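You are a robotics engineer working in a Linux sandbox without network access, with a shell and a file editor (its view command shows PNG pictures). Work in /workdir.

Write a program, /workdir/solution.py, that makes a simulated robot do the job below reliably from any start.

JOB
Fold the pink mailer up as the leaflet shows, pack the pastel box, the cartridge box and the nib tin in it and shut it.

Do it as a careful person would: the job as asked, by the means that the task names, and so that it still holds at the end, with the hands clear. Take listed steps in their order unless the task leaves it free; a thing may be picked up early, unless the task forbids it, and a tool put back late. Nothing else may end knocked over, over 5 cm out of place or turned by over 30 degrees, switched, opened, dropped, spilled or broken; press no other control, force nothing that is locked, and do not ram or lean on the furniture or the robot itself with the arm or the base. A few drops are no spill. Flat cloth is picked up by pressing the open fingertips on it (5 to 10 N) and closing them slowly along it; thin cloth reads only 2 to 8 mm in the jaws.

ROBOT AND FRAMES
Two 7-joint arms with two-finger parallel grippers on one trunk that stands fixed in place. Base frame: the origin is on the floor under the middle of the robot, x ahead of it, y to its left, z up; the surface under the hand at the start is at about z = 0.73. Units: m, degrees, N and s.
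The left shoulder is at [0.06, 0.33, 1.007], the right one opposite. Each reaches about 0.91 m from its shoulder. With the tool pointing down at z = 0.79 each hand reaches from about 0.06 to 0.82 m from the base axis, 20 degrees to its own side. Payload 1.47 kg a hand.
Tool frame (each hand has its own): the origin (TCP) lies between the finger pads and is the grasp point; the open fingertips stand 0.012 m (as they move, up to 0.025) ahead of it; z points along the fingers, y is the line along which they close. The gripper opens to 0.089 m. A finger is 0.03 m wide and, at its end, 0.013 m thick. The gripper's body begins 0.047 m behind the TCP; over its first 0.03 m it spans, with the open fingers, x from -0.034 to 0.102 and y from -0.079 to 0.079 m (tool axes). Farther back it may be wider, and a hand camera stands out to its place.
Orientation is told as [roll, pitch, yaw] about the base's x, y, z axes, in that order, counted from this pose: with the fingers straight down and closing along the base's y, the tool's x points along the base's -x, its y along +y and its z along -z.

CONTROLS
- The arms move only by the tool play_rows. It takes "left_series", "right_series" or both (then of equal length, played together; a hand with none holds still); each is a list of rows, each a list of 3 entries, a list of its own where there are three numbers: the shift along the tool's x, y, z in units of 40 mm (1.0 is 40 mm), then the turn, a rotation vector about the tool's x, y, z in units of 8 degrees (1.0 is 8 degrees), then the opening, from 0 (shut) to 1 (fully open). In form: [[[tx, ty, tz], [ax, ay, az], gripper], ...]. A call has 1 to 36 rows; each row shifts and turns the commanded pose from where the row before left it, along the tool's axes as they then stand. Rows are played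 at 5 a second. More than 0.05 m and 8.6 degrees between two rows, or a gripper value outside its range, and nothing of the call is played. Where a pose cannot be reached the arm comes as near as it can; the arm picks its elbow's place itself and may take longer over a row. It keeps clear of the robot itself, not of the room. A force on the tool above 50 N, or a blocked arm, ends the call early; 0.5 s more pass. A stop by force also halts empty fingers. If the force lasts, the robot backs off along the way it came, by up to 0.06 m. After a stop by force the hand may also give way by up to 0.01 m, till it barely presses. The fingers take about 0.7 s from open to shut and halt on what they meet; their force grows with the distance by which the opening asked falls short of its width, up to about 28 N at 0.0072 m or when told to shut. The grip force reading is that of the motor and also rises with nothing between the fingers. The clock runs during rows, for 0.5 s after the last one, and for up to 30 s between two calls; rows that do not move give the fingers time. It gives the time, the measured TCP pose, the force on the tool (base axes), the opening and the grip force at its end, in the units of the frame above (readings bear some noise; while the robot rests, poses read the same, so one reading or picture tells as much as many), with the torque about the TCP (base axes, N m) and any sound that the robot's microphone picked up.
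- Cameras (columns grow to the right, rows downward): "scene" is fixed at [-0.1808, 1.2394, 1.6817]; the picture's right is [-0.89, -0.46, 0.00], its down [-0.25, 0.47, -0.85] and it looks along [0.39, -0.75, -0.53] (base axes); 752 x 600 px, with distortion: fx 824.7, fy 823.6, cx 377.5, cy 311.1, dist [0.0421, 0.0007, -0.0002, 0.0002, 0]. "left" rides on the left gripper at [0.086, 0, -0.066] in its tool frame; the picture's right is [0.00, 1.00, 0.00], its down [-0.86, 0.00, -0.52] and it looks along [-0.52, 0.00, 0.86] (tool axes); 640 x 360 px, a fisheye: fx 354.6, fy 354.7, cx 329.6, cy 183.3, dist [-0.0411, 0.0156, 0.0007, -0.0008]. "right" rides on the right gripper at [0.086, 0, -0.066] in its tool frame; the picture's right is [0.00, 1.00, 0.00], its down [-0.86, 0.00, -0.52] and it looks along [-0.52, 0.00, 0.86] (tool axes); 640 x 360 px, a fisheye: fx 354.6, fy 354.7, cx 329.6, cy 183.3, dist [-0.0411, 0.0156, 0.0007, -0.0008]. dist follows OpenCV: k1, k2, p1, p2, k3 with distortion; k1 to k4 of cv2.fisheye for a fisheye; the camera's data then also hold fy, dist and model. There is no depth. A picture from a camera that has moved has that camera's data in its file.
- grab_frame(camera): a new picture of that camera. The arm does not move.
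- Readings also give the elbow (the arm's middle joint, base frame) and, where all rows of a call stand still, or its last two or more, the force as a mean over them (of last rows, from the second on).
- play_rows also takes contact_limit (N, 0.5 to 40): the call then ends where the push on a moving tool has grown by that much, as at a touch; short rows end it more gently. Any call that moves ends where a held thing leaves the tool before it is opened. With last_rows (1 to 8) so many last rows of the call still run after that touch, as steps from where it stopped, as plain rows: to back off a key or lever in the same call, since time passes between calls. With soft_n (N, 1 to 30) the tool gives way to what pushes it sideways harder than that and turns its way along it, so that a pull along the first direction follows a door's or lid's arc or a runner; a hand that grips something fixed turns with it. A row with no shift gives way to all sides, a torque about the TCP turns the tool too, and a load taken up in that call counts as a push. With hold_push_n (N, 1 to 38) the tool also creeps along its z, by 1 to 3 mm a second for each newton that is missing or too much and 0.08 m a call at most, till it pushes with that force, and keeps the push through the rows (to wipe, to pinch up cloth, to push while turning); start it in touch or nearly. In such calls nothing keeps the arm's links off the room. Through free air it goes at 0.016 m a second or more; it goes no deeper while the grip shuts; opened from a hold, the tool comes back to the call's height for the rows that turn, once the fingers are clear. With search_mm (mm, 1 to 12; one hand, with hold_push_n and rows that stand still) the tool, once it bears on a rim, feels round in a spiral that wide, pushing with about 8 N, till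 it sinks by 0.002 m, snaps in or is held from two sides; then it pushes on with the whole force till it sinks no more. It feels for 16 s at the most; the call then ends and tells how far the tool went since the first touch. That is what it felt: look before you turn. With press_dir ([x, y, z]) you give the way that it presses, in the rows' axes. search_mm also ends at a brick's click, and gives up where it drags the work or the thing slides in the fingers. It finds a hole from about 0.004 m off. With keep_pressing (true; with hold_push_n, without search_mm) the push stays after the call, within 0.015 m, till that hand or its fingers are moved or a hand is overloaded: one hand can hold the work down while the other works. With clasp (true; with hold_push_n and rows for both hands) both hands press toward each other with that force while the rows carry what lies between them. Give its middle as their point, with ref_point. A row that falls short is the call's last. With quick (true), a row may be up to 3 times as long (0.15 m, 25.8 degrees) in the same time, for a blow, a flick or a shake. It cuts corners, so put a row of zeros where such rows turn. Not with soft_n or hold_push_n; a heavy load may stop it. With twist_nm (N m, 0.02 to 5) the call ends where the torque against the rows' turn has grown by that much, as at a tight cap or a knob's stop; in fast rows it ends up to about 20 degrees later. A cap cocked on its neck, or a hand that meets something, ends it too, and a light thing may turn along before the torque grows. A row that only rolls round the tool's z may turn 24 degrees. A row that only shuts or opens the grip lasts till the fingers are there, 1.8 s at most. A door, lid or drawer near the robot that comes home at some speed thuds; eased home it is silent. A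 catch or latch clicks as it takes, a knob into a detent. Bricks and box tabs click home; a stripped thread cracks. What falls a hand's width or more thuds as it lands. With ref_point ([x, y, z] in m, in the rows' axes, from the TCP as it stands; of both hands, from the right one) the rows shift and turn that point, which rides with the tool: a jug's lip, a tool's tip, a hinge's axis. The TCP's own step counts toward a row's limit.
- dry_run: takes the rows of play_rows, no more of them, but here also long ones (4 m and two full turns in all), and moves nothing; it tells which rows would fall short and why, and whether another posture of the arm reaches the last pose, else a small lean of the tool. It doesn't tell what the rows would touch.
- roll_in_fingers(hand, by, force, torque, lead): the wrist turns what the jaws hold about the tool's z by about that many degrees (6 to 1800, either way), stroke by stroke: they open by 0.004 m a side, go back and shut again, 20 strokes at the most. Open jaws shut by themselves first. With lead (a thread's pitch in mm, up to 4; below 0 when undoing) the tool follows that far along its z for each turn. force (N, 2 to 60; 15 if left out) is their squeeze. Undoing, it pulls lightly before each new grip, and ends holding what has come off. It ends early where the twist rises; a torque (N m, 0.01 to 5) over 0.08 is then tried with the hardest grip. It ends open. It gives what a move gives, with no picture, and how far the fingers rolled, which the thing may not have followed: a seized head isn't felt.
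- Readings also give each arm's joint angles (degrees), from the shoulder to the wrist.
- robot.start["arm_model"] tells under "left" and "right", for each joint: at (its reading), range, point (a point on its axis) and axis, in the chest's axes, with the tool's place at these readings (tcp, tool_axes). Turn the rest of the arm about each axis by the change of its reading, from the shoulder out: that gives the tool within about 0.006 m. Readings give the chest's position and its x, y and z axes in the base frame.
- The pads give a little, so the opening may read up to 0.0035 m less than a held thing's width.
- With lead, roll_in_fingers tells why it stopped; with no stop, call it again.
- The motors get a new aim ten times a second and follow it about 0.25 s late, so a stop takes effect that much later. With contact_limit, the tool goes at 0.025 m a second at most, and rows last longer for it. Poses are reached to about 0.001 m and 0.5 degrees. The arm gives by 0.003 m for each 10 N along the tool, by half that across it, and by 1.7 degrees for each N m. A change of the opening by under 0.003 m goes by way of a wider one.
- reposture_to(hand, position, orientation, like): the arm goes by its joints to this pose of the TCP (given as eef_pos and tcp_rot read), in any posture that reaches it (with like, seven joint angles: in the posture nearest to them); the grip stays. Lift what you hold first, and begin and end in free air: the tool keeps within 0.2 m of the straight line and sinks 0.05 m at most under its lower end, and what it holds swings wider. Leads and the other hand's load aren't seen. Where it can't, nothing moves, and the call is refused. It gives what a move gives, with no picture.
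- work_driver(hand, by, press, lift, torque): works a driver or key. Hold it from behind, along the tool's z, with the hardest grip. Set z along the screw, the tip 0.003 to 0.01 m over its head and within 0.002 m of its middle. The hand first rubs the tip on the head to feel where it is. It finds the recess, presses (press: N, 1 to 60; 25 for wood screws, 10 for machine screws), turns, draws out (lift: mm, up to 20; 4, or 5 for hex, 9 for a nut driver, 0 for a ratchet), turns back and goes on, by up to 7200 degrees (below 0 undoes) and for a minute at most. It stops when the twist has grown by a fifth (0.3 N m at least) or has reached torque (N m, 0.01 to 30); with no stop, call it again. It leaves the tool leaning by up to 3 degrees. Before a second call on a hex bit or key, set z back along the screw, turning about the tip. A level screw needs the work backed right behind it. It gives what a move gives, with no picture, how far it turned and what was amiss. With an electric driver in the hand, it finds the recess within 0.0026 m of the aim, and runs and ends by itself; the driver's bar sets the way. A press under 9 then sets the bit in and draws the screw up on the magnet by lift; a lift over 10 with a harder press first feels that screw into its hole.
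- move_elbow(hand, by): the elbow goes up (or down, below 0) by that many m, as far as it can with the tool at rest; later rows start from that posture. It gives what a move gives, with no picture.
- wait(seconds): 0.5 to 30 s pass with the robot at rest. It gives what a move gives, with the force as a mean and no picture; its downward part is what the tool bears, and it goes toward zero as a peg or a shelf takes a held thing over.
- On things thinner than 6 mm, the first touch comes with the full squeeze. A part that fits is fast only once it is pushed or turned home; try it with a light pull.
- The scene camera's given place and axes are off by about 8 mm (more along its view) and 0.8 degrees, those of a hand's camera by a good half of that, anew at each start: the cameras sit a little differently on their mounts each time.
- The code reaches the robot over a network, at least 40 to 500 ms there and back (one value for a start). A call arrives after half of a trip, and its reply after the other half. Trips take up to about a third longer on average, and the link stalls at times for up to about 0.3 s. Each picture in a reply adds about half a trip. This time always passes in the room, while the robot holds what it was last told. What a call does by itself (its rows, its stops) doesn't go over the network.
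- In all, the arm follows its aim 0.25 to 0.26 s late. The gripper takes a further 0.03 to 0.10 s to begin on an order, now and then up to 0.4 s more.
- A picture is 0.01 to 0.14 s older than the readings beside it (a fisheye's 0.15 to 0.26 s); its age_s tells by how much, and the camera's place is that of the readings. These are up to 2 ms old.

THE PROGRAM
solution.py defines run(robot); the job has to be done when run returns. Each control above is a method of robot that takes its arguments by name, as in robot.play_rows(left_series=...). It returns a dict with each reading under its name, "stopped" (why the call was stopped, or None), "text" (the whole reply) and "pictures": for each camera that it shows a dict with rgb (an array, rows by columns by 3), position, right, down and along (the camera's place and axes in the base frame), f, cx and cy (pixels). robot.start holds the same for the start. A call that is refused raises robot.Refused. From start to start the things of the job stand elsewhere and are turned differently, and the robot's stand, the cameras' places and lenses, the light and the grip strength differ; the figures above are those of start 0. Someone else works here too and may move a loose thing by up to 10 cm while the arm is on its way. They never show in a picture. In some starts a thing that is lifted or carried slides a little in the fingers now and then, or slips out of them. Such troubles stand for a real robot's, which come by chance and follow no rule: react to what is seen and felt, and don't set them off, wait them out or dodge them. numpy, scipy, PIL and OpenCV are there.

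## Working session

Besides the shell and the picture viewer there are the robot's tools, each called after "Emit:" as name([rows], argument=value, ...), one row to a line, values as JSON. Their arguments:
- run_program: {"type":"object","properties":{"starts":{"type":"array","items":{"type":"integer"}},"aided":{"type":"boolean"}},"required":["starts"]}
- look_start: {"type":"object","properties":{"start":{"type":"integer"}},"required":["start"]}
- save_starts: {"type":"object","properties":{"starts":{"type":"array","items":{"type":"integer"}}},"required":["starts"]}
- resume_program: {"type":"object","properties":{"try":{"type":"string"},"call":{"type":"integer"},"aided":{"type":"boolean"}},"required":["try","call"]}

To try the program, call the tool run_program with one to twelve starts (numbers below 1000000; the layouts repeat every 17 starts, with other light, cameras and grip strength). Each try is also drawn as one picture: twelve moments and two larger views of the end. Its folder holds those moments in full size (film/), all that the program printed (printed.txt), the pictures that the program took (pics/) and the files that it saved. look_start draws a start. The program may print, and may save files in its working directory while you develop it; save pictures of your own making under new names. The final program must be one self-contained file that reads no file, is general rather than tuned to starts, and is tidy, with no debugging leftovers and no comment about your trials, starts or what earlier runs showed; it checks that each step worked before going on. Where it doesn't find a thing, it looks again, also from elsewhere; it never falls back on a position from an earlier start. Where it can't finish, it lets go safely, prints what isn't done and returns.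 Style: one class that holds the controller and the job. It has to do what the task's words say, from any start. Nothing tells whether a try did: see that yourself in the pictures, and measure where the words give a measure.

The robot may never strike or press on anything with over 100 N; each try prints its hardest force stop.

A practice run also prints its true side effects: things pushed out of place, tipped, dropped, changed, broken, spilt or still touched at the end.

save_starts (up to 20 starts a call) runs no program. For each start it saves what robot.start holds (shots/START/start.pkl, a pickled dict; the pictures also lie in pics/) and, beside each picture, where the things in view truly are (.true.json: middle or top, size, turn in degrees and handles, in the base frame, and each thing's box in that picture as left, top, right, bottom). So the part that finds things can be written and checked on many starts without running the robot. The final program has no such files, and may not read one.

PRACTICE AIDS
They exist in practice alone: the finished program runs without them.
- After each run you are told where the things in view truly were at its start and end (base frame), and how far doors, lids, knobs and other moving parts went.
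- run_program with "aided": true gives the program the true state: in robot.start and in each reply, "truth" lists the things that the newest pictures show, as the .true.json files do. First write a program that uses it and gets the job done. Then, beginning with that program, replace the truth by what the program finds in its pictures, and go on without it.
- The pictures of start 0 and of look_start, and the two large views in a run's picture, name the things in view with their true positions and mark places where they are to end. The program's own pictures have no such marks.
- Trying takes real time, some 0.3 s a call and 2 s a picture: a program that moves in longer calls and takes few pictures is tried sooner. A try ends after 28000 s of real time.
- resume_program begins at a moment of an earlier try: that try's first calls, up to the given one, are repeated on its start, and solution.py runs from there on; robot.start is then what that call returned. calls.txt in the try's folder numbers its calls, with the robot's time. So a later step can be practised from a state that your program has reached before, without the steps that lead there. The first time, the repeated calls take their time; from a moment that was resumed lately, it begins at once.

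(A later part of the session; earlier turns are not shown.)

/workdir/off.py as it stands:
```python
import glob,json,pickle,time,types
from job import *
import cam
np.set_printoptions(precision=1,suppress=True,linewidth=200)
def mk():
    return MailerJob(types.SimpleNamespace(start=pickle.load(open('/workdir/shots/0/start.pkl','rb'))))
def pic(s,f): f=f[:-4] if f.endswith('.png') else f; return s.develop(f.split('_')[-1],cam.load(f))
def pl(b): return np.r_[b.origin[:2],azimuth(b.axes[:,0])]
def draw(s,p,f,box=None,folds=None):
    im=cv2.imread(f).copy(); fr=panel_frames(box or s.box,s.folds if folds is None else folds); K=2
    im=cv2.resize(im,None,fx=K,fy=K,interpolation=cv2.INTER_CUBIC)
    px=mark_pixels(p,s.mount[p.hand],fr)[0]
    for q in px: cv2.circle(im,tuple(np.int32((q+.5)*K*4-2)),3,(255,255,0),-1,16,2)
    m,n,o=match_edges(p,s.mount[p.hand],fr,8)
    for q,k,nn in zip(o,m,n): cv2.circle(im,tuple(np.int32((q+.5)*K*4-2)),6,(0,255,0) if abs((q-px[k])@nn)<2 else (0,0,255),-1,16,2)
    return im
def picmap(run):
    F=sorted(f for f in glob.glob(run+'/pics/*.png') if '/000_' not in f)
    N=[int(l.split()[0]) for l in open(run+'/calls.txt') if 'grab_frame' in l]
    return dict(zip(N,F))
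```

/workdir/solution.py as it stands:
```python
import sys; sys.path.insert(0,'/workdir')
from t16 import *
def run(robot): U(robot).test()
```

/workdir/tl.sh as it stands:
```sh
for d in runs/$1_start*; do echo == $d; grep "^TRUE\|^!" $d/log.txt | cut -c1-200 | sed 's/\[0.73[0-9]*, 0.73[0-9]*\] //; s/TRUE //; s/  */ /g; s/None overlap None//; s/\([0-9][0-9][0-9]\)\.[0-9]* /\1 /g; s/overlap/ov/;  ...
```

Emit:
run_program(starts=[39,20,16], aided=true)

```text
start 39: the program ran to its end; ended at 184 s after 82 calls; force stops 0; side effects: none; picture: runs/157_start39/film.png
truly, at the start (base frame, m): pink mailer middle [0.637, -0.207, 0.733], turned -112.0 degrees; pastel box middle [0.519, 0.044, 0.739], turned 146.0 degrees; pink mailer inside top [0.64, -0.208, 0.735], turned -112.0 degrees; cartridge box middle [0.692, 0.157, 0.738], turned 72.0 degrees; nib tin middle [0.61, 0.038, 0.738], turned 89.0 degrees; pink mailer right front ear middle [0.527, -0.276, 0.732], turned to 1.1 degrees (shut 90.0, open 0.0); pink mailer right outer wall middle [0.593, -0.314, 0.732], turned to 1.0 degrees (shut 90.0, open 0.0); pink mailer right wall top middle [0.581, -0.342, 0.732], turned to 0.1 degrees (shut 90.0, open 0.0); pink mailer right inner wall middle [0.569, -0.37, 0.732], turned to 0.1 degrees (shut 90.0, open 0.0); pink mailer front wall middle [0.566, -0.178, 0.733], turned to 0.1 degrees (shut 90.0, open 0.0); pink mailer right back ear middle [0.666, -0.333, 0.732], turned to 1.3 degrees (shut 90.0, open 0.0); yellow art marker cap middle [0.528, 0.236, 0.74], turned 102.0 degrees; pink mailer back wall middle [0.708, -0.236, 0.733], turned to -0.1 degrees (shut 90.0, open 0.0); blue art marker cap middle [0.507, 0.286, 0.74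], turned 102.0 degrees; album spacer middle [0.564, -0.488, 0.747], turned -90.0 degrees; album spacer middle [0.52, -0.488, 0.747], turned -90.0 degrees
truly, at the end (base frame, m): pink mailer middle [0.683, -0.218, 0.733], turned -108.0 degrees; pastel box middle [0.519, 0.044, 0.739], turned 146.0 degrees; pink mailer inside top [0.686, -0.219, 0.734], turned -108.0 degrees; cartridge box middle [0.692, 0.157, 0.738], turned 72.0 degrees; nib tin middle [0.61, 0.038, 0.738], turned 89.0 degrees; pink mailer front wall middle [0.61, -0.195, 0.733], turned to -0.0 degrees (shut 90.0, open 0.0); pink mailer right front ear middle [0.579, -0.296, 0.732], turned to 1.0 degrees (shut 90.0, open 0.0); pink mailer right outer wall middle [0.647, -0.329, 0.731], turned to 0.7 degrees (shut 90.0, open 0.0); yellow art marker cap middle [0.528, 0.236, 0.74], turned 102.0 degrees; teal art marker cap middle [0.62, 0.239, 0.74], turned 82.0 degrees; pink mailer right wall top middle [0.638, -0.358, 0.731], turned to 0.3 degrees (shut 90.0, open 0.0); pink mailer right inner wall middle [0.629, -0.386, 0.732], turned to 0.5 degrees (shut 90.0, open 0.0); pink mailer left front ear middle [0.643, -0.094, 0.734], turned to -0.1 degrees (shut 90.0, open 0.0); blue art marker cap middle [0.507, 0.286, 0.74], turned 102.0 degrees; pink mailer right back ear middle [0.722, -0.342, 0.732], turned to 1.0 degrees (shut 90.0, open 0.0); orange art marker cap middle [0.636, 0.291, 0.74], turned 89.0 degrees
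truly, parts that move: pink mailer right front ear turns from 90 (shut) to 0 (open) degrees: 1.1 at the start, 0.7 to 1.1 on the way, 1 at the end; pink mailer right outer wall turns from 90 (shut) to 0 (open) degrees: 1 at the start, 0.6 to 1.1 on the way, 0.7 at the end; pink mailer right wall top turns from 90 (shut) to 0 (open) degrees: 0.1 at the start, 0 to 1.4 on the way, 0.3 at the end; pink mailer right inner wall turns from 90 (shut) to 0 (open) degrees: 0.1 at the start, 0.1 to 0.7 on the way, 0.5 at the end; pink mailer front wall turns from 90 (shut) to 0 (open) degrees: 0.1 at the start, -0.1 to 0.2 on the way, -0 at the end; pink mailer right back ear turns from 90 (shut) to 0 (open) degrees: 1.3 at the start, 1 to 1.4 on the way, 1 at the end; pink mailer back wall turns from 90 (shut) to 0 (open) degrees: -0.1 at the start, -0.1 to -0 on the way, -0 at the end; pink mailer left front ear turns from 90 (shut) to 0 (open) degrees: -0.1 at the start, -0.1 to -0.1 on the way, -0.1 at the end

start 20: the program ran to its end; ended at 179 s after 91 calls; force stops 3, the hardest at 50 N; side effects: none; picture: runs/157_start20/film.png
truly, at the start (base frame, m): pink mailer middle [0.592, -0.103, 0.732], turned 139.0 degrees; pastel box middle [0.47, 0.104, 0.739], turned -73.0 degrees; pink mailer inside top [0.59, -0.106, 0.734], turned 139.0 degrees; cartridge box middle [0.673, -0.003, 0.738], turned 89.0 degrees; nib tin middle [0.614, 0.153, 0.738], turned 45.0 degrees; yellow art marker cap middle [0.428, 0.186, 0.74], turned 102.0 degrees; pink mailer right lid wing middle [0.42, -0.155, 0.732], turned to 0.2 degrees (shut 90.0, open 0.0); teal art marker cap middle [0.52, 0.189, 0.74], turned 82.0 degrees; pink mailer lid middle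 [0.493, -0.218, 0.732], turned to 0.2 degrees (shut 90.0, open 0.0); pink mailer right back ear middle [0.463, -0.091, 0.732], turned to 0.1 degrees (shut 90.0, open 0.0); blue art marker cap middle [0.407, 0.236, 0.74], turned 102.0 degrees; pink mailer tuck flap middle [0.446, -0.272, 0.732], turned to 0.1 degrees (shut 90.0, open 0.0); pink mailer back wall middle [0.542, -0.161, 0.732], turned to 0.9 degrees (shut 90.0, open 0.0); orange art marker cap middle [0.536, 0.241, 0.74], turned 89.0 degrees; pink mailer right inner wall middle [0.459, 0.012, 0.733], turned to 0.2 degrees (shut 90.0, open 0.0); red art marker cap middle [0.417, 0.297, 0.74], turned 87.0 degrees
truly, at the end (base frame, m): pink mailer middle [0.638, -0.024, 0.733], turned 130.0 degrees; pastel box middle [0.448, 0.141, 0.739], turned -61.0 degrees; pink mailer inside top [0.635, -0.027, 0.734], turned 130.0 degrees; cartridge box middle [0.737, 0.051, 0.738], turned 130.0 degrees; nib tin middle [0.614, 0.153, 0.738], turned 45.0 degrees; pink mailer right wall top middle [0.543, 0.088, 0.732], turned to 0.0 degrees (shut 90.0, open 0.0); pink mailer left lid wing middle [0.585, -0.196, 0.732], turned to 0.7 degrees (shut 90.0, open 0.0); pink mailer right outer wall middle [0.563, 0.064, 0.733], turned to -0.1 degrees (shut 90.0, open 0.0); pink mailer right inner wall middle [0.524, 0.111, 0.732], turned to 0.1 degrees (shut 90.0, open 0.0); pink mailer right front ear middle [0.627, 0.105, 0.734], turned to 0.1 degrees (shut 90.0, open 0.0); teal art marker cap middle [0.52, 0.189, 0.74], turned 82.0 degrees; pink mailer left back ear middle [0.649, -0.154, 0.732], turned to 0.6 degrees (shut 90.0, open 0.0); pink mailer right back ear middle [0.512, 0.008, 0.732], turned to 0.6 degrees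 (shut 90.0, open 0.0); orange art marker cap middle [0.536, 0.241, 0.74], turned 89.0 degrees; pink mailer tuck flap middle [0.468, -0.168, 0.732], turned to 0.2 degrees (shut 90.0, open 0.0); pink mailer lid middle [0.522, -0.122, 0.731], turned to 0.2 degrees (shut 90.0, open 0.0)
truly, parts that move: pink mailer right lid wing turns from 90 (shut) to 0 (open) degrees: 0.2 at the start, 0.2 to 0.6 on the way, 0.6 at the end; pink mailer lid turns from 90 (shut) to 0 (open) degrees: 0.2 at the start, -0.1 to 0.5 on the way, 0.2 at the end; pink mailer right back ear turns from 90 (shut) to 0 (open) degrees: 0.1 at the start, 0.1 to 0.7 on the way, 0.6 at the end; pink mailer tuck flap turns from 90 (shut) to 0 (open) degrees: 0.1 at the start, -0.8 to 0.2 on the way, 0.2 at the end; pink mailer back wall turns from 90 (shut) to 0 (open) degrees: 0.9 at the start, 0.6 to 1.2 on the way, 0.9 at the end; pink mailer right inner wall turns from 90 (shut) to 0 (open) degrees: 0.2 at the start, 0.1 to 0.3 on the way, 0.1 at the end; pink mailer right outer wall turns from 90 (shut) to 0 (open) degrees: -0.1 at the start, -0.2 to -0 on the way, -0.1 at the end; pink mailer right wall top turns from 90 (shut) to 0 (open) degrees: 0.3 at the start, -0 to 0.5 on the way, 0 at the end

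start 16: the program ran to its end; ended at 183 s after 75 calls; force stops 0; side effects: none; picture: runs/157_start16/film.png
truly, at the start (base frame, m): pink mailer middle [0.555, -0.184, 0.733], turned 45.0 degrees; pastel box middle [0.329, 0.118, 0.739], turned 135.0 degrees; pink mailer inside top [0.552, -0.181, 0.734], turned 45.0 degrees; cartridge box middle [0.324, -0.17, 0.738], turned 38.0 degrees; nib tin middle [0.509, 0.168, 0.738], turned 154.0 degrees; pink mailer left wall top middle [0.452, -0.288, 0.733], turned to -0.1 degrees (shut 90.0, open 0.0); pink mailer left inner wall middle [0.43, -0.31, 0.733], turned to 0.2 degrees (shut 90.0, open 0.0); pink mailer left outer wall middle [0.473, -0.266, 0.733], turned to -0.1 degrees (shut 90.0, open 0.0); pink mailer left front ear middle [0.534, -0.312, 0.735], turned to -0.1 degrees (shut 90.0, open 0.0); teal art marker cap middle [0.42, 0.239, 0.74], turned 82.0 degrees; pink mailer left back ear middle [0.427, -0.207, 0.732], turned to 0.4 degrees (shut 90.0, open 0.0); yellow art marker cap middle [0.328, 0.236, 0.74], turned 102.0 degrees; orange art marker cap middle [0.436, 0.291, 0.74], turned 89.0 degrees; pink mailer front wall middle [0.609, -0.237, 0.735], turned to -0.1 degrees (shut 90.0, open 0.0); pink mailer left lid wing middle [0.379, -0.146, 0.732], turned to 0.6 degrees (shut 90.0, open 0.0); album spacer middle [0.414, -0.495, 0.747], turned -90.0 degrees
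truly, at the end (base frame, m): pink mailer middle [0.593, -0.288, 0.733], turned 49.0 degrees; pastel box middle [0.329, 0.118, 0.739], turned 135.0 degrees; pink mailer inside top [0.59, -0.285, 0.734], turned 49.0 degrees; cartridge box middle [0.309, -0.176, 0.738], turned 39.0 degrees; nib tin middle [0.509, 0.168, 0.738], turned 154.0 degrees; pink mailer back wall middle [0.535, -0.238, 0.732], turned to 1.0 degrees (shut 90.0, open 0.0); pink mailer right back ear middle [0.606, -0.159, 0.732], turned to 0.8 degrees (shut 90.0, open 0.0); pink mailer lid middle [0.479, -0.188, 0.732], turned to 0.1 degrees (shut 90.0, open 0.0); pink mailer right outer wall middle [0.669, -0.201, 0.732], turned to -0.0 degrees (shut 90.0, open 0.0); pink mailer front wall middle [0.65, -0.338, 0.734], turned to -0.3 degrees (shut 90.0, open 0.0); pink mailer right lid wing middle [0.542, -0.115, 0.732], turned to 0.9 degrees (shut 90.0, open 0.0); pink mailer left back ear middle [0.466, -0.319, 0.732], turned to 0.4 degrees (shut 90.0, open 0.0); pink mailer right wall top middle [0.689, -0.177, 0.732], turned to 0.5 degrees (shut 90.0, open 0.0); pink mailer left outer wall middle [0.516, -0.375, 0.733], turned to -0.1 degrees (shut 90.0, open 0.0); pink mailer right front ear middle [0.719, -0.257, 0.733], turned to -2.1 degrees (shut 90.0, open 0.0); pink mailer left lid wing middle [0.415, -0.261, 0.732], turned to 0.5 degrees (shut 90.0, open 0.0)
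truly, parts that move: pink mailer left wall top turns from 90 (shut) to 0 (open) degrees: -0.1 at the start, -0.1 to -0 on the way, 0 at the end; pink mailer left inner wall turns from 90 (shut) to 0 (open) degrees: 0.2 at the start, 0.2 to 0.2 on the way, 0.2 at the end; pink mailer left outer wall turns from 90 (shut) to 0 (open) degrees: -0.1 at the start, -0.4 to -0 on the way, -0.1 at the end; pink mailer left front ear turns from 90 (shut) to 0 (open) degrees: -0.1 at the start, -0.1 to -0.1 on the way, -0.1 at the end; pink mailer left back ear turns from 90 (shut) to 0 (open) degrees: 0.4 at the start, 0.4 to 0.5 on the way, 0.4 at the end; pink mailer front wall turns from 90 (shut) to 0 (open) degrees: -0.1 at the start, -0.4 to -0 on the way, -0.3 at the end; pink mailer left lid wing turns from 90 (shut) to 0 (open) degrees: 0.6 at the start, 0.4 to 0.7 on the way, 0.5 at the end; pink mailer back wall turns from 90 (shut) to 0 (open) degrees: 1 at the start, 0.6 to 1.2 on the way, 1 at the end
```

```bash
cd /workdir; bash tl.sh 157 | cut -c1-150 | sed 's/\[ /[/g' | head -70
```

```text
== runs/157_start16
ov 21.0 [714 -96.9 0. ]
! 21 right press:461<tow_blank:856 stopped in row 4 (right hand): the held thing left the tool; the commanded pose is now the measured one
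l t=93 [542 -236 49.2]  ([0.789, -0.179], -89.0) ov 18.1 L [675 -21.9 762.6] [-0.1 -0.1 0. ] R [438 -43.6 733.5] [6. 2. 36.5]
l t=101 [543 -239 49.4]  ([0.789, -0.178], -90.0) ov 17.4 L [692 -22.5 762.7] [0.1 -0.1 -0.1] R [436 -44. 733.1] [3.5 1.2 37.6]
l t=110 [544 -241 49.8]  ([0.789, -0.181], -93.0) ov 15.0 L [706 -25. 763.6] [-9.3 1.9 4.5] R [436 -43.2 733.3] [3.6 1.4 35.9]
l t=118 [548 -244 49.6]  ([0.793, -0.185], -95.0) ov 12.5 L [718 -25.9 763.6] [-10.4 1.1 7.3] R [437 -41.8 733.3] [4.8 4.5 34.5]
l t=125 [566 -250 50. ]  ([0.811, -0.187], -95.0) ov 12.1 L [731 -21.8 758.2] [-0.8 -0.4 0.8] R [437 -39. 732.8] [6.2 7.3 35.3]
l t=133 [578 -256 48.7]  ([0.824, -0.193], -94.0) ov 15.0 L [703 -22.6 798.4] [0.3 0.3 -0.9] R [437 -39. 732.6] [5.6 7.7 36.9]
after t=144 [584 -269 49.1]   L [397 430 1009.4] [0.5 -0.1 -0.9] R [403 -63.3 879.8] [-0.1 -0.3 -1. ]
ov 23.99999999999995 [734 -160 -2. ]
end t=174 [592 -287 49.1]   L [568 109 1030.6] [0.3 -0.1 -0.2] R [569 -239 1029.5] [0.5 0. -0.1]
== runs/157_start20
ov 26.99999999999997 [751 -197 -3. ]
r t=79 [575 -70.3 128.9]  ([0.812, -0.221], -93.0) ov 22.0 L [454 -245 735.8] [4.2 5.8 35.5] R [707 -270 763.3] [-0.2 0.1 -0.2]
r t=86 [575 -70.3 128.9]  ([0.814, -0.222], -92.0) ov 20.8 L [453 -246 735.6] [3.8 4.9 35.4] R [722 -271 763.6] [-9.8 -1.2 4.5]
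r t=93 [577 -70.3 128.9]  ([0.819, -0.221], -90.0) ov 18.5 L [453 -247 735.6] [4.9 2.6 34.2] R [729 -272 763.6] [-13.5 -1.9 8.5]
r t=99 [580 -70.1 128.7]  ([0.825, -0.22], -89.0) ov 14.6 L [453 -248 735.6] [4.3 2.2 35.3] R [736 -273 763.2] [-11.1 -2.6 8.4]
r t=106 [582 -69.1 128.7]  ([0.831, -0.218], -87.0) ov 12.1 L [453 -250 735.7] [4.5 -0.4 34.3] R [744 -274 763.3] [-14.4 -1.8 9.3]
r t=112 [586 -67.7 128.8]  ([0.836, -0.215], -85.0) ov 11.0 L [453 -250 735.5] [5.1 -1.4 34.9] R [751 -272 763 ] [-12.2 -1.1 8.5]
r t=119 [591 -63.8 129.1]  ([0.845, -0.212], -84.0) ov 9.1 L [453 -251 735.7] [5.3 -1.9 36.3] R [761 -272 762.5] [-9.3 0.2 5.9]
r t=127 [599 -58.8 129.6]  ([0.857, -0.211], -83.0) ov 7.5 L [454 -251 735.3] [7.1 -3.2 34.7] R [774 -273 762 ] [-9.1 0. 6.6]
! 62 right free_blank:883 stopped in row 2 (left hand): the held thing left the tool; the commanded pose is now the measured one
! 63 left free_blank:883 stopped in row 2 (left hand): the held thing left the tool; the commanded pose is now the measured one
! 64 right free_blank:883 stopped in row 3 (left hand): the force on the tool passed its limit at 50 N (the readings are from after the stop); the com
r t=130 [604 -58.7 129.9]  ([0.862, -0.213], -83.0) ov 8.2 L [455 -252 740.7] [-0.3 0.5 1.6] R [775 -273 760.7] [1.2 0.2 1.2]
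! 67 right free_blank:883 stopped in row 1 (left hand): the force on the tool passed its limit at 50 N (the readings are from after the stop); the com
! 68 left free_blank:883 stopped in row 2 (left hand): the force on the tool passed its limit at 50 N (the readings are from after the stop); the comm
l t=134 [606 -58.1 130.2]  ([0.862, -0.212], -84.0) ov 10.0 L [454 -250 740.7] [0.3 0. 1.3] R [775 -273 760.7] [0.4 0.2 -0.4]
after t=144 [617 -50.1 130.3]   L [428 -214 879.9] [-0.4 0.6 0.3] R [400 -428 1009.5] [-0.1 -0.1 -0.9]
ov 24.999999999999986 [774 -156 1. ]
end t=169 [637 -24.2 130.2]   L [570 110 1032.5] [-0.3 0.3 -0.2] R [571 -239 1031.7] [0.2 -0.1 0.1]
== runs/157_start39
ov 34.99999999999997 [862 -244 2. ]
! 34 left bear_down:860<free_blank:879 stopped in row 21 (left hand): the arm was blocked (hand on something outside); the commanded pose is now the m
r t=90 [612 -182 -119.8]   L [566 -318 740.1] [-0.2 0. 4.3] R [827 -320 760.2] [0. 0.1 -0. ]
r t=98 [618 -181 -119.3]   L [568 -317 740.3] [1.9 0.1 4.3] R [844 -318 761.7] [-4. -0.9 2.8]
r t=105 [629 -185 -118.3]   L [568 -317 740.6] [1.6 0.4 4.5] R [862 -318 762.8] [-5.1 -0.4 3.9]
r t=113 [644 -202 -114.3]   L [568 -317 740.5] [2. 0.5 5.1] R [879 -319 761.6] [-3.7 -0.3 2.7]
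r t=121 [656 -203 -113.8]   L [567 -317 739.8] [1.9 -0.1 4. ] R [898 -319 762.6] [-5.1 -0.3 3.8]
r t=129 [673 -214 -111.1]   L [565 -318 737.6] [-0.3 -0.4 3.3] R [916 -318 760.6] [-1.4 0.2 1.9]
! 59 right free_blank:883 right hand out of reach, approached as far as the arm can: row 2 (row 2: the arm is stretched; short by 0.004 m and 0.0 degr
r t=135 [681 -216 -109.9]   L [565 -318 737.5] [0. -1.7 3.3] R [924 -317 760.1] [-0.1 0.8 -0.3]
after t=146 [681 -216 -109.3]   L [477 -210 880.2] [-0.6 0.1 0.3] R [400 -428 1011.9] [-0.2 0.9 -0.6]
ov 39.474202650310126 [897 -250 12. ]
end t=174 [682 -218 -107.8]   L [570 110 1031.3] [0.3 0.1 -0.2] R [571 -241 1029.8] [0.2 0.1 -0.1]
```

```bash
cd /workdir && cat mk.sh && wc -l job.py && grep -n "    def " job.py | head -150
```

```text
#!/bin/bash
# mk.sh final | log | dev N
cd /workdir
if [ "$1" = final ]; then grep -v "self.debug" job.py > solution.py
elif [ "$1" = log ]; then (cat job.py; grep -v "^from job" dev.py; printf "\n\ndef run(robot):\n    Dev(robot).go(${2:-10})\n") > solution.py
else printf "import sys\nsys.path.insert(0, '/workdir')\nfrom dev import Dev\n\n\ndef run(robot):\n    Dev(robot).go($2)\n" > solution.py; fi
1474 job.py
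281:    def __init__(self, robot):
298:    def measured(self, hand):
302:    def force(self, hand):
305:    def route(self, hand, poses, swing=6):
317:    def rows(self, hand, path):
321:    def slacken(self, *hands):
326:    def send(self, hand, path, **options):
338:    def move(self, hand, *poses, swing=6, rest=0, **options):
366:    def home(self, hand, pose):
381:    def upright(self, hand, pose, height):
390:    def fly(self, hand, goal, height, later=0, rest=0):
404:    def splay(self, hand):
408:    def make_way(self, hand):
417:    def limber(self, hand, limit=45):
421:    def trim(self, hand, pose):
432:    def land(self, hand, pose, sink):
437:    def hold(self, hand, pose, height, push=28):
449:    def dwell(self, seconds):
453:    def press(self, hand, toward, newtons, give=0.4, most=12):
467:    def picture(self, hand):
470:    def develop(self, hand, shot):
485:    def from_above(self, picture, image, height=0):
490:    def agreement(self, pictures, box, folds):
495:    def search(self, pictures, guesses):
497:        def climb(guess, rounds):
504:    def fit(self, sittings, slack=None, calibrate=False):
517:        def views(state):
523:        def misses(state):
544:    def find_thing(self, pictures, name, likeness=0.75, rise=0):
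558:                def unlikeness(place):
572:    def snap(self, hand, pose, height):
577:    def circle(self, middle, height):
588:    def find_blank(self, pictures):
597:    def calibrate(self, middle, height):
610:    def bare_table(self, pictures, height):
620:    def survey(self):
632:    def seek(self, name, near=None):
644:    def overlook(self, hand, spot, height=280):
652:    def locate(self, hand, creases=(), y=-70):
673:    def grip_pose(self, frame, size, grip, gap, rise=0, step=25):
679:    def strain(self, hand, pose):
687:    def reckon_room(self, without=None):
694:    def parking(self, name, hand):
705:    def packing_grip(self, name):
712:    def plan_parking(self, name):
724:    def pick(self, hand, name, frame, grip, height):
746:    def set_down(self, hand, frame, size, grip, rise, slide=0):
751:        def held(aside, rise, step=4):
765:    def clear_site(self):
776:    def park(self, name):
788:    def stow(self, name, grip, x, rise, slide):
792:        def place(x, front):
795:        def held(x, front, rise):
803:    def leave_box(self):
809:    def packed_at(self, name):
819:    def drag_back(self, name, x, by):
821:        def finger(rise, step):
832:    def leaflet_foot(self):
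839:        def support(clear, yaw):
845:    def tow_blank(self, hand, near, way):
859:    def bear_down(self, hand):
862:    def free_blank(self, foot, rim):
874:        def on_board(x, z, step):
894:    def choose_site(self):
903:    def place_blank(self):
916:    def track_blank(self):
924:    def clearance(self, spots):
928:    def misplacement(self, middle, yaw):
931:    def balance(self):
934:    def plan_push(self):
972:    def push_blank(self, hand, number, length):
980:        def awkward(flip):
1004:    def half(self, hand):
1008:    def meet_edge(self, hand, pose, outward, newtons, height, on_table=True):
1023:    def pin_floor(self, hand, x=46, y=-4, lean=(15, -5), gap=4):
1026:    def let_go(self, hand):
1032:    def raise_front(self, hand):
1035:        def pad(angle, depth, length=55):
1047:    def pinch_ear(self, hand):
1051:        def pad(angle, depth, gap=56, back=0, length=45):
1063:    def crank_back(self, hand, *stops):
1072:    def release_ear(self, hand):
1078:    def slide_box(self, hand, goal):
1080:        def grip(frame, gap, z=22):
1088:    def fold_back_ear(self, hand):
1090:        def finger(x, y, z=24):
1099:    def fold_front_ear(self, hand):
1103:        def jaws(x, inside, outside, z=22):
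1111:    def raise_side(self, hand):
1117:        def finger(hinge, spot, lean=0, step=12):
1130:    def square_back(self, hand):
1132:        def behind(y, z):
1140:    def square_ends(self, hand):
1142:        def before(y, z):
1151:    def unclamp(self, hand):
1157:    def jaws(self, hand, x, y, z, gap, lean=0, step=10):
1163:    def astride(self, hand, z, gap, step=10):
1166:    def roll_side(self, hand):
1173:    def latch_side(self, hand):
1191:    def hold_side(self, hand):
1194:        def jaws(z, gap, step=14):
1201:    def lid(self, hand):
1206:    def from_side(self, hand, camera):
1211:    def fold_tuck(self, hand):
1216:        def jaws(x, gap, angle, y=0):
1230:    def fold_wing(self, hand):
1234:        def jaws(x, y, gap=0, z=96):
1248:    def stand_up(self, hand):
1252:    def pin_side(self, hand):
1256:    def shut_lid(self, hand):
1263:        def on_lid(angle, off=0):
1266:        def jaws(angle, lean, gap, off=0, step=8):
1270:        def astride(angle, fold):
1283:        def front(y, z, step):
1292:    def attempt(self, hand, action, crease, least, y=-70, remedy=None):
1303:    def bring_box(self, x):
1312:    def prepare(self):
1327:    def fold_front(self):
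1336:    def fold_back(self):
1357:    def fold_ears(self, hand):
1366:    def fold_side(self, hand):
1377:    def fold_lid_flaps(self):
1389:    def steady_box(self, hand='left'):
1399:    def pack_thing(self, name, x, rise, slide=0):
1420:    def pack(self):
1430:    def shut(self):
1445:    def steps(self):
1451:    def withdraw(self):
1461:    def work(self):
```

```bash
cd /workdir && diff job_v16.py job.py; cat t16.py; cat t24.py
```

```text
844a845,861
>     def tow_blank(self, hand, near, way):
>         """Pins the blank near a spot and draws it a little against this way, along with the leaflet that rests on it."""
>         card = distances(~footprint(self.box, OUTLINE)) > 16
>         spots = MAP[np.all([sample_map(card, MAP - run * flat(way)) for run in (0, 22, 44, 66)], 0)]
>         spot = spots[(abs(spots - near) + 3 * np.maximum(0, abs(spots - flat(SHOULDER[hand])) - 835)).argmin()]
>         back = heading(np.angle(flat(SHOULDER[hand]) - spot, True))[:2]
>         slant = np.interp(abs(spot - flat(SHOULDER[hand])), (700, 830), (22, 32))
>         camera = azimuth(-back) - 50 * SIDE[hand]
>         self.make_way(OTHER[hand])
>         self.hold(hand, stance(self.table, (spot.real, spot.imag, CARD), camera, slant * back, 4, 18 * back), 110)
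>         for _ in range(5):
>             self.press(hand, -UP, 34, 0.6, 26 - (self.measured(hand).p - self.aim[hand].p)[2])
>             self.move(hand, shifted(self.aim[hand], -11 * way, 2), rest=2)
> 
>     def bear_down(self, hand):
>         self.move(hand, self.aim[hand], rest=20, hold_push_n=36, keep_pressing=True, press_dir=(-UP @ self.aim[hand].R).tolist())
> 
848c865
<         One hand draws both a little away from the wall and pins the blank; the other pushes the leaflet back.
---
>         One hand holds the blank; the other slowly pushes the leaflet back, till it gives or stands at the wall.
855,859d871
<         card = distances(~footprint(self.box, OUTLINE)) > 16
<         spots = MAP[np.all([sample_map(card, MAP - run * flat(way)) for run in (0, 22, 44, 66)], 0)]
<         spot = spots[abs(spots - flat(point(foot, -270, y + side * 10, 0))).argmin()]
<         back = heading(np.angle(flat(SHOULDER[holder]) - spot, True))
<         slant = np.interp(abs(spot - flat(SHOULDER[holder])), (700, 830), (22, 32))
862,876c874,883
<         def on_board(x, step):
<             return stance(foot, (x + 30, y, 40), 0, (-lean, -23 * SIDE[pusher]), part=(15, 0), step=step)
<         self.make_way(pusher)
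<         self.hold(holder, stance(self.table, (spot.real, spot.imag, CARD), azimuth(-back), slant * back[:2], 4, 15 * back[:2]), 110)
<         for _ in range(5):
<             self.press(holder, -UP, 34, 0.6, 26 - (self.measured(holder).p - self.aim[holder].p)[2])
<             self.move(holder, shifted(self.aim[holder], -11 * way, 2), rest=2)
<         self.fly(pusher, shifted(on_board(-90, 25), 25 * UP), 150)
<         self.move(pusher, on_board(-62, 10), rest=2)
<         self.move(holder, self.aim[holder], rest=20, hold_push_n=36, keep_pressing=True,
<                   press_dir=(-UP @ self.aim[holder].R).tolist())
<         track, sink, felt, newtons = [-62], 0, [0], 0.55 * min(32, self.force(holder)[2])
<         while track[-1] < 70 and not (max(felt) > 8 and max(felt[-3:]) < 3 or track[8:] and track[-1] < track[-9] + 1.5):
<             track.append(track[-1] + np.clip((newtons - felt[-1]) / 2, -1, 6))
<             self.move(pusher, shifted(on_board(track[-1], 2), -sink * UP, 2), rest=5)
---
>         def on_board(x, z, step):
>             return stance(foot, (x + 30, y, z), 0, (-lean, -23 * SIDE[pusher]), part=(15, 0), step=step)
>         self.tow_blank(holder, flat(point(foot, -270, y + side * 10, 0)), way)
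>         self.fly(pusher, on_board(-90, 65, 25), 150)
>         self.move(pusher, on_board(-62, 40, 10), rest=2)
>         self.bear_down(holder)
>         track, felt, z = [-62], [0], 40
>         while track[-1] < 70 and len(track) < 70:
>             track.append(track[-1] + np.clip((17.5 - felt[-1]) / 2, -1, 6))
>             trouble = self.move(pusher, on_board(track[-1], z, 2), rest=5)
878c885,888
<             sink = np.clip(sink + np.clip((0.7 * felt[-1] - self.force(pusher)[2]) / 2.5, -1.5, 1.5), 0, 14)
---
>             z = np.clip(z + np.clip((self.force(pusher)[2] - 0.7 * felt[-1]) / 2.5, -1.5, 1.5), 26, 40)
>             gave, stands = max(felt) > 8 and max(felt[-3:]) < 3, len(track) > 8 and track[-1] < track[-9] + 1.5
>             if trouble or gave or stands:
>                 break
from t15 import *
class U(T):
    on=False; k=0
    def send(s,h,*a,**kw):
        t=super().send(h,*a,**kw)
        if s.on and caller().split('<')[0].split(':')[0] in ('free_blank','bear_down'):
            s.k+=1
            if s.k%3==0: s.tell(h[0],('scene',))
        return t
    def test(s):
        s.survey(); foot,rim=s.leaflet_foot(); s.say('TRUE overlap',rim.real.max(),pl(foot))
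        s.on=True
        s.free_blank(foot,rim)
        s.on=False
        s.tell('after',('scene','left','right'))
        s.survey(); foot,rim=s.leaflet_foot(); s.say('TRUE overlap',rim.real.max(),pl(foot))
        s.tell('end',('scene','left','right'))
from off import *
for st in (16,3,5):
    s=mk(); s.blocked,b,s.edge=pickle.load(open(f'v/sv_{st}_0.pkl','rb')); s.box=Frame(*b)
    foot,rim=s.leaflet_foot()
    def hold(h,p,*a): print(st,h,tip(p),pl(foot),rim[rim.real.argmax()]); raise KeyError
    s.hold=hold; s.make_way=lambda h:0
    try: s.free_blank(foot,rim)
    except KeyError: pass
```

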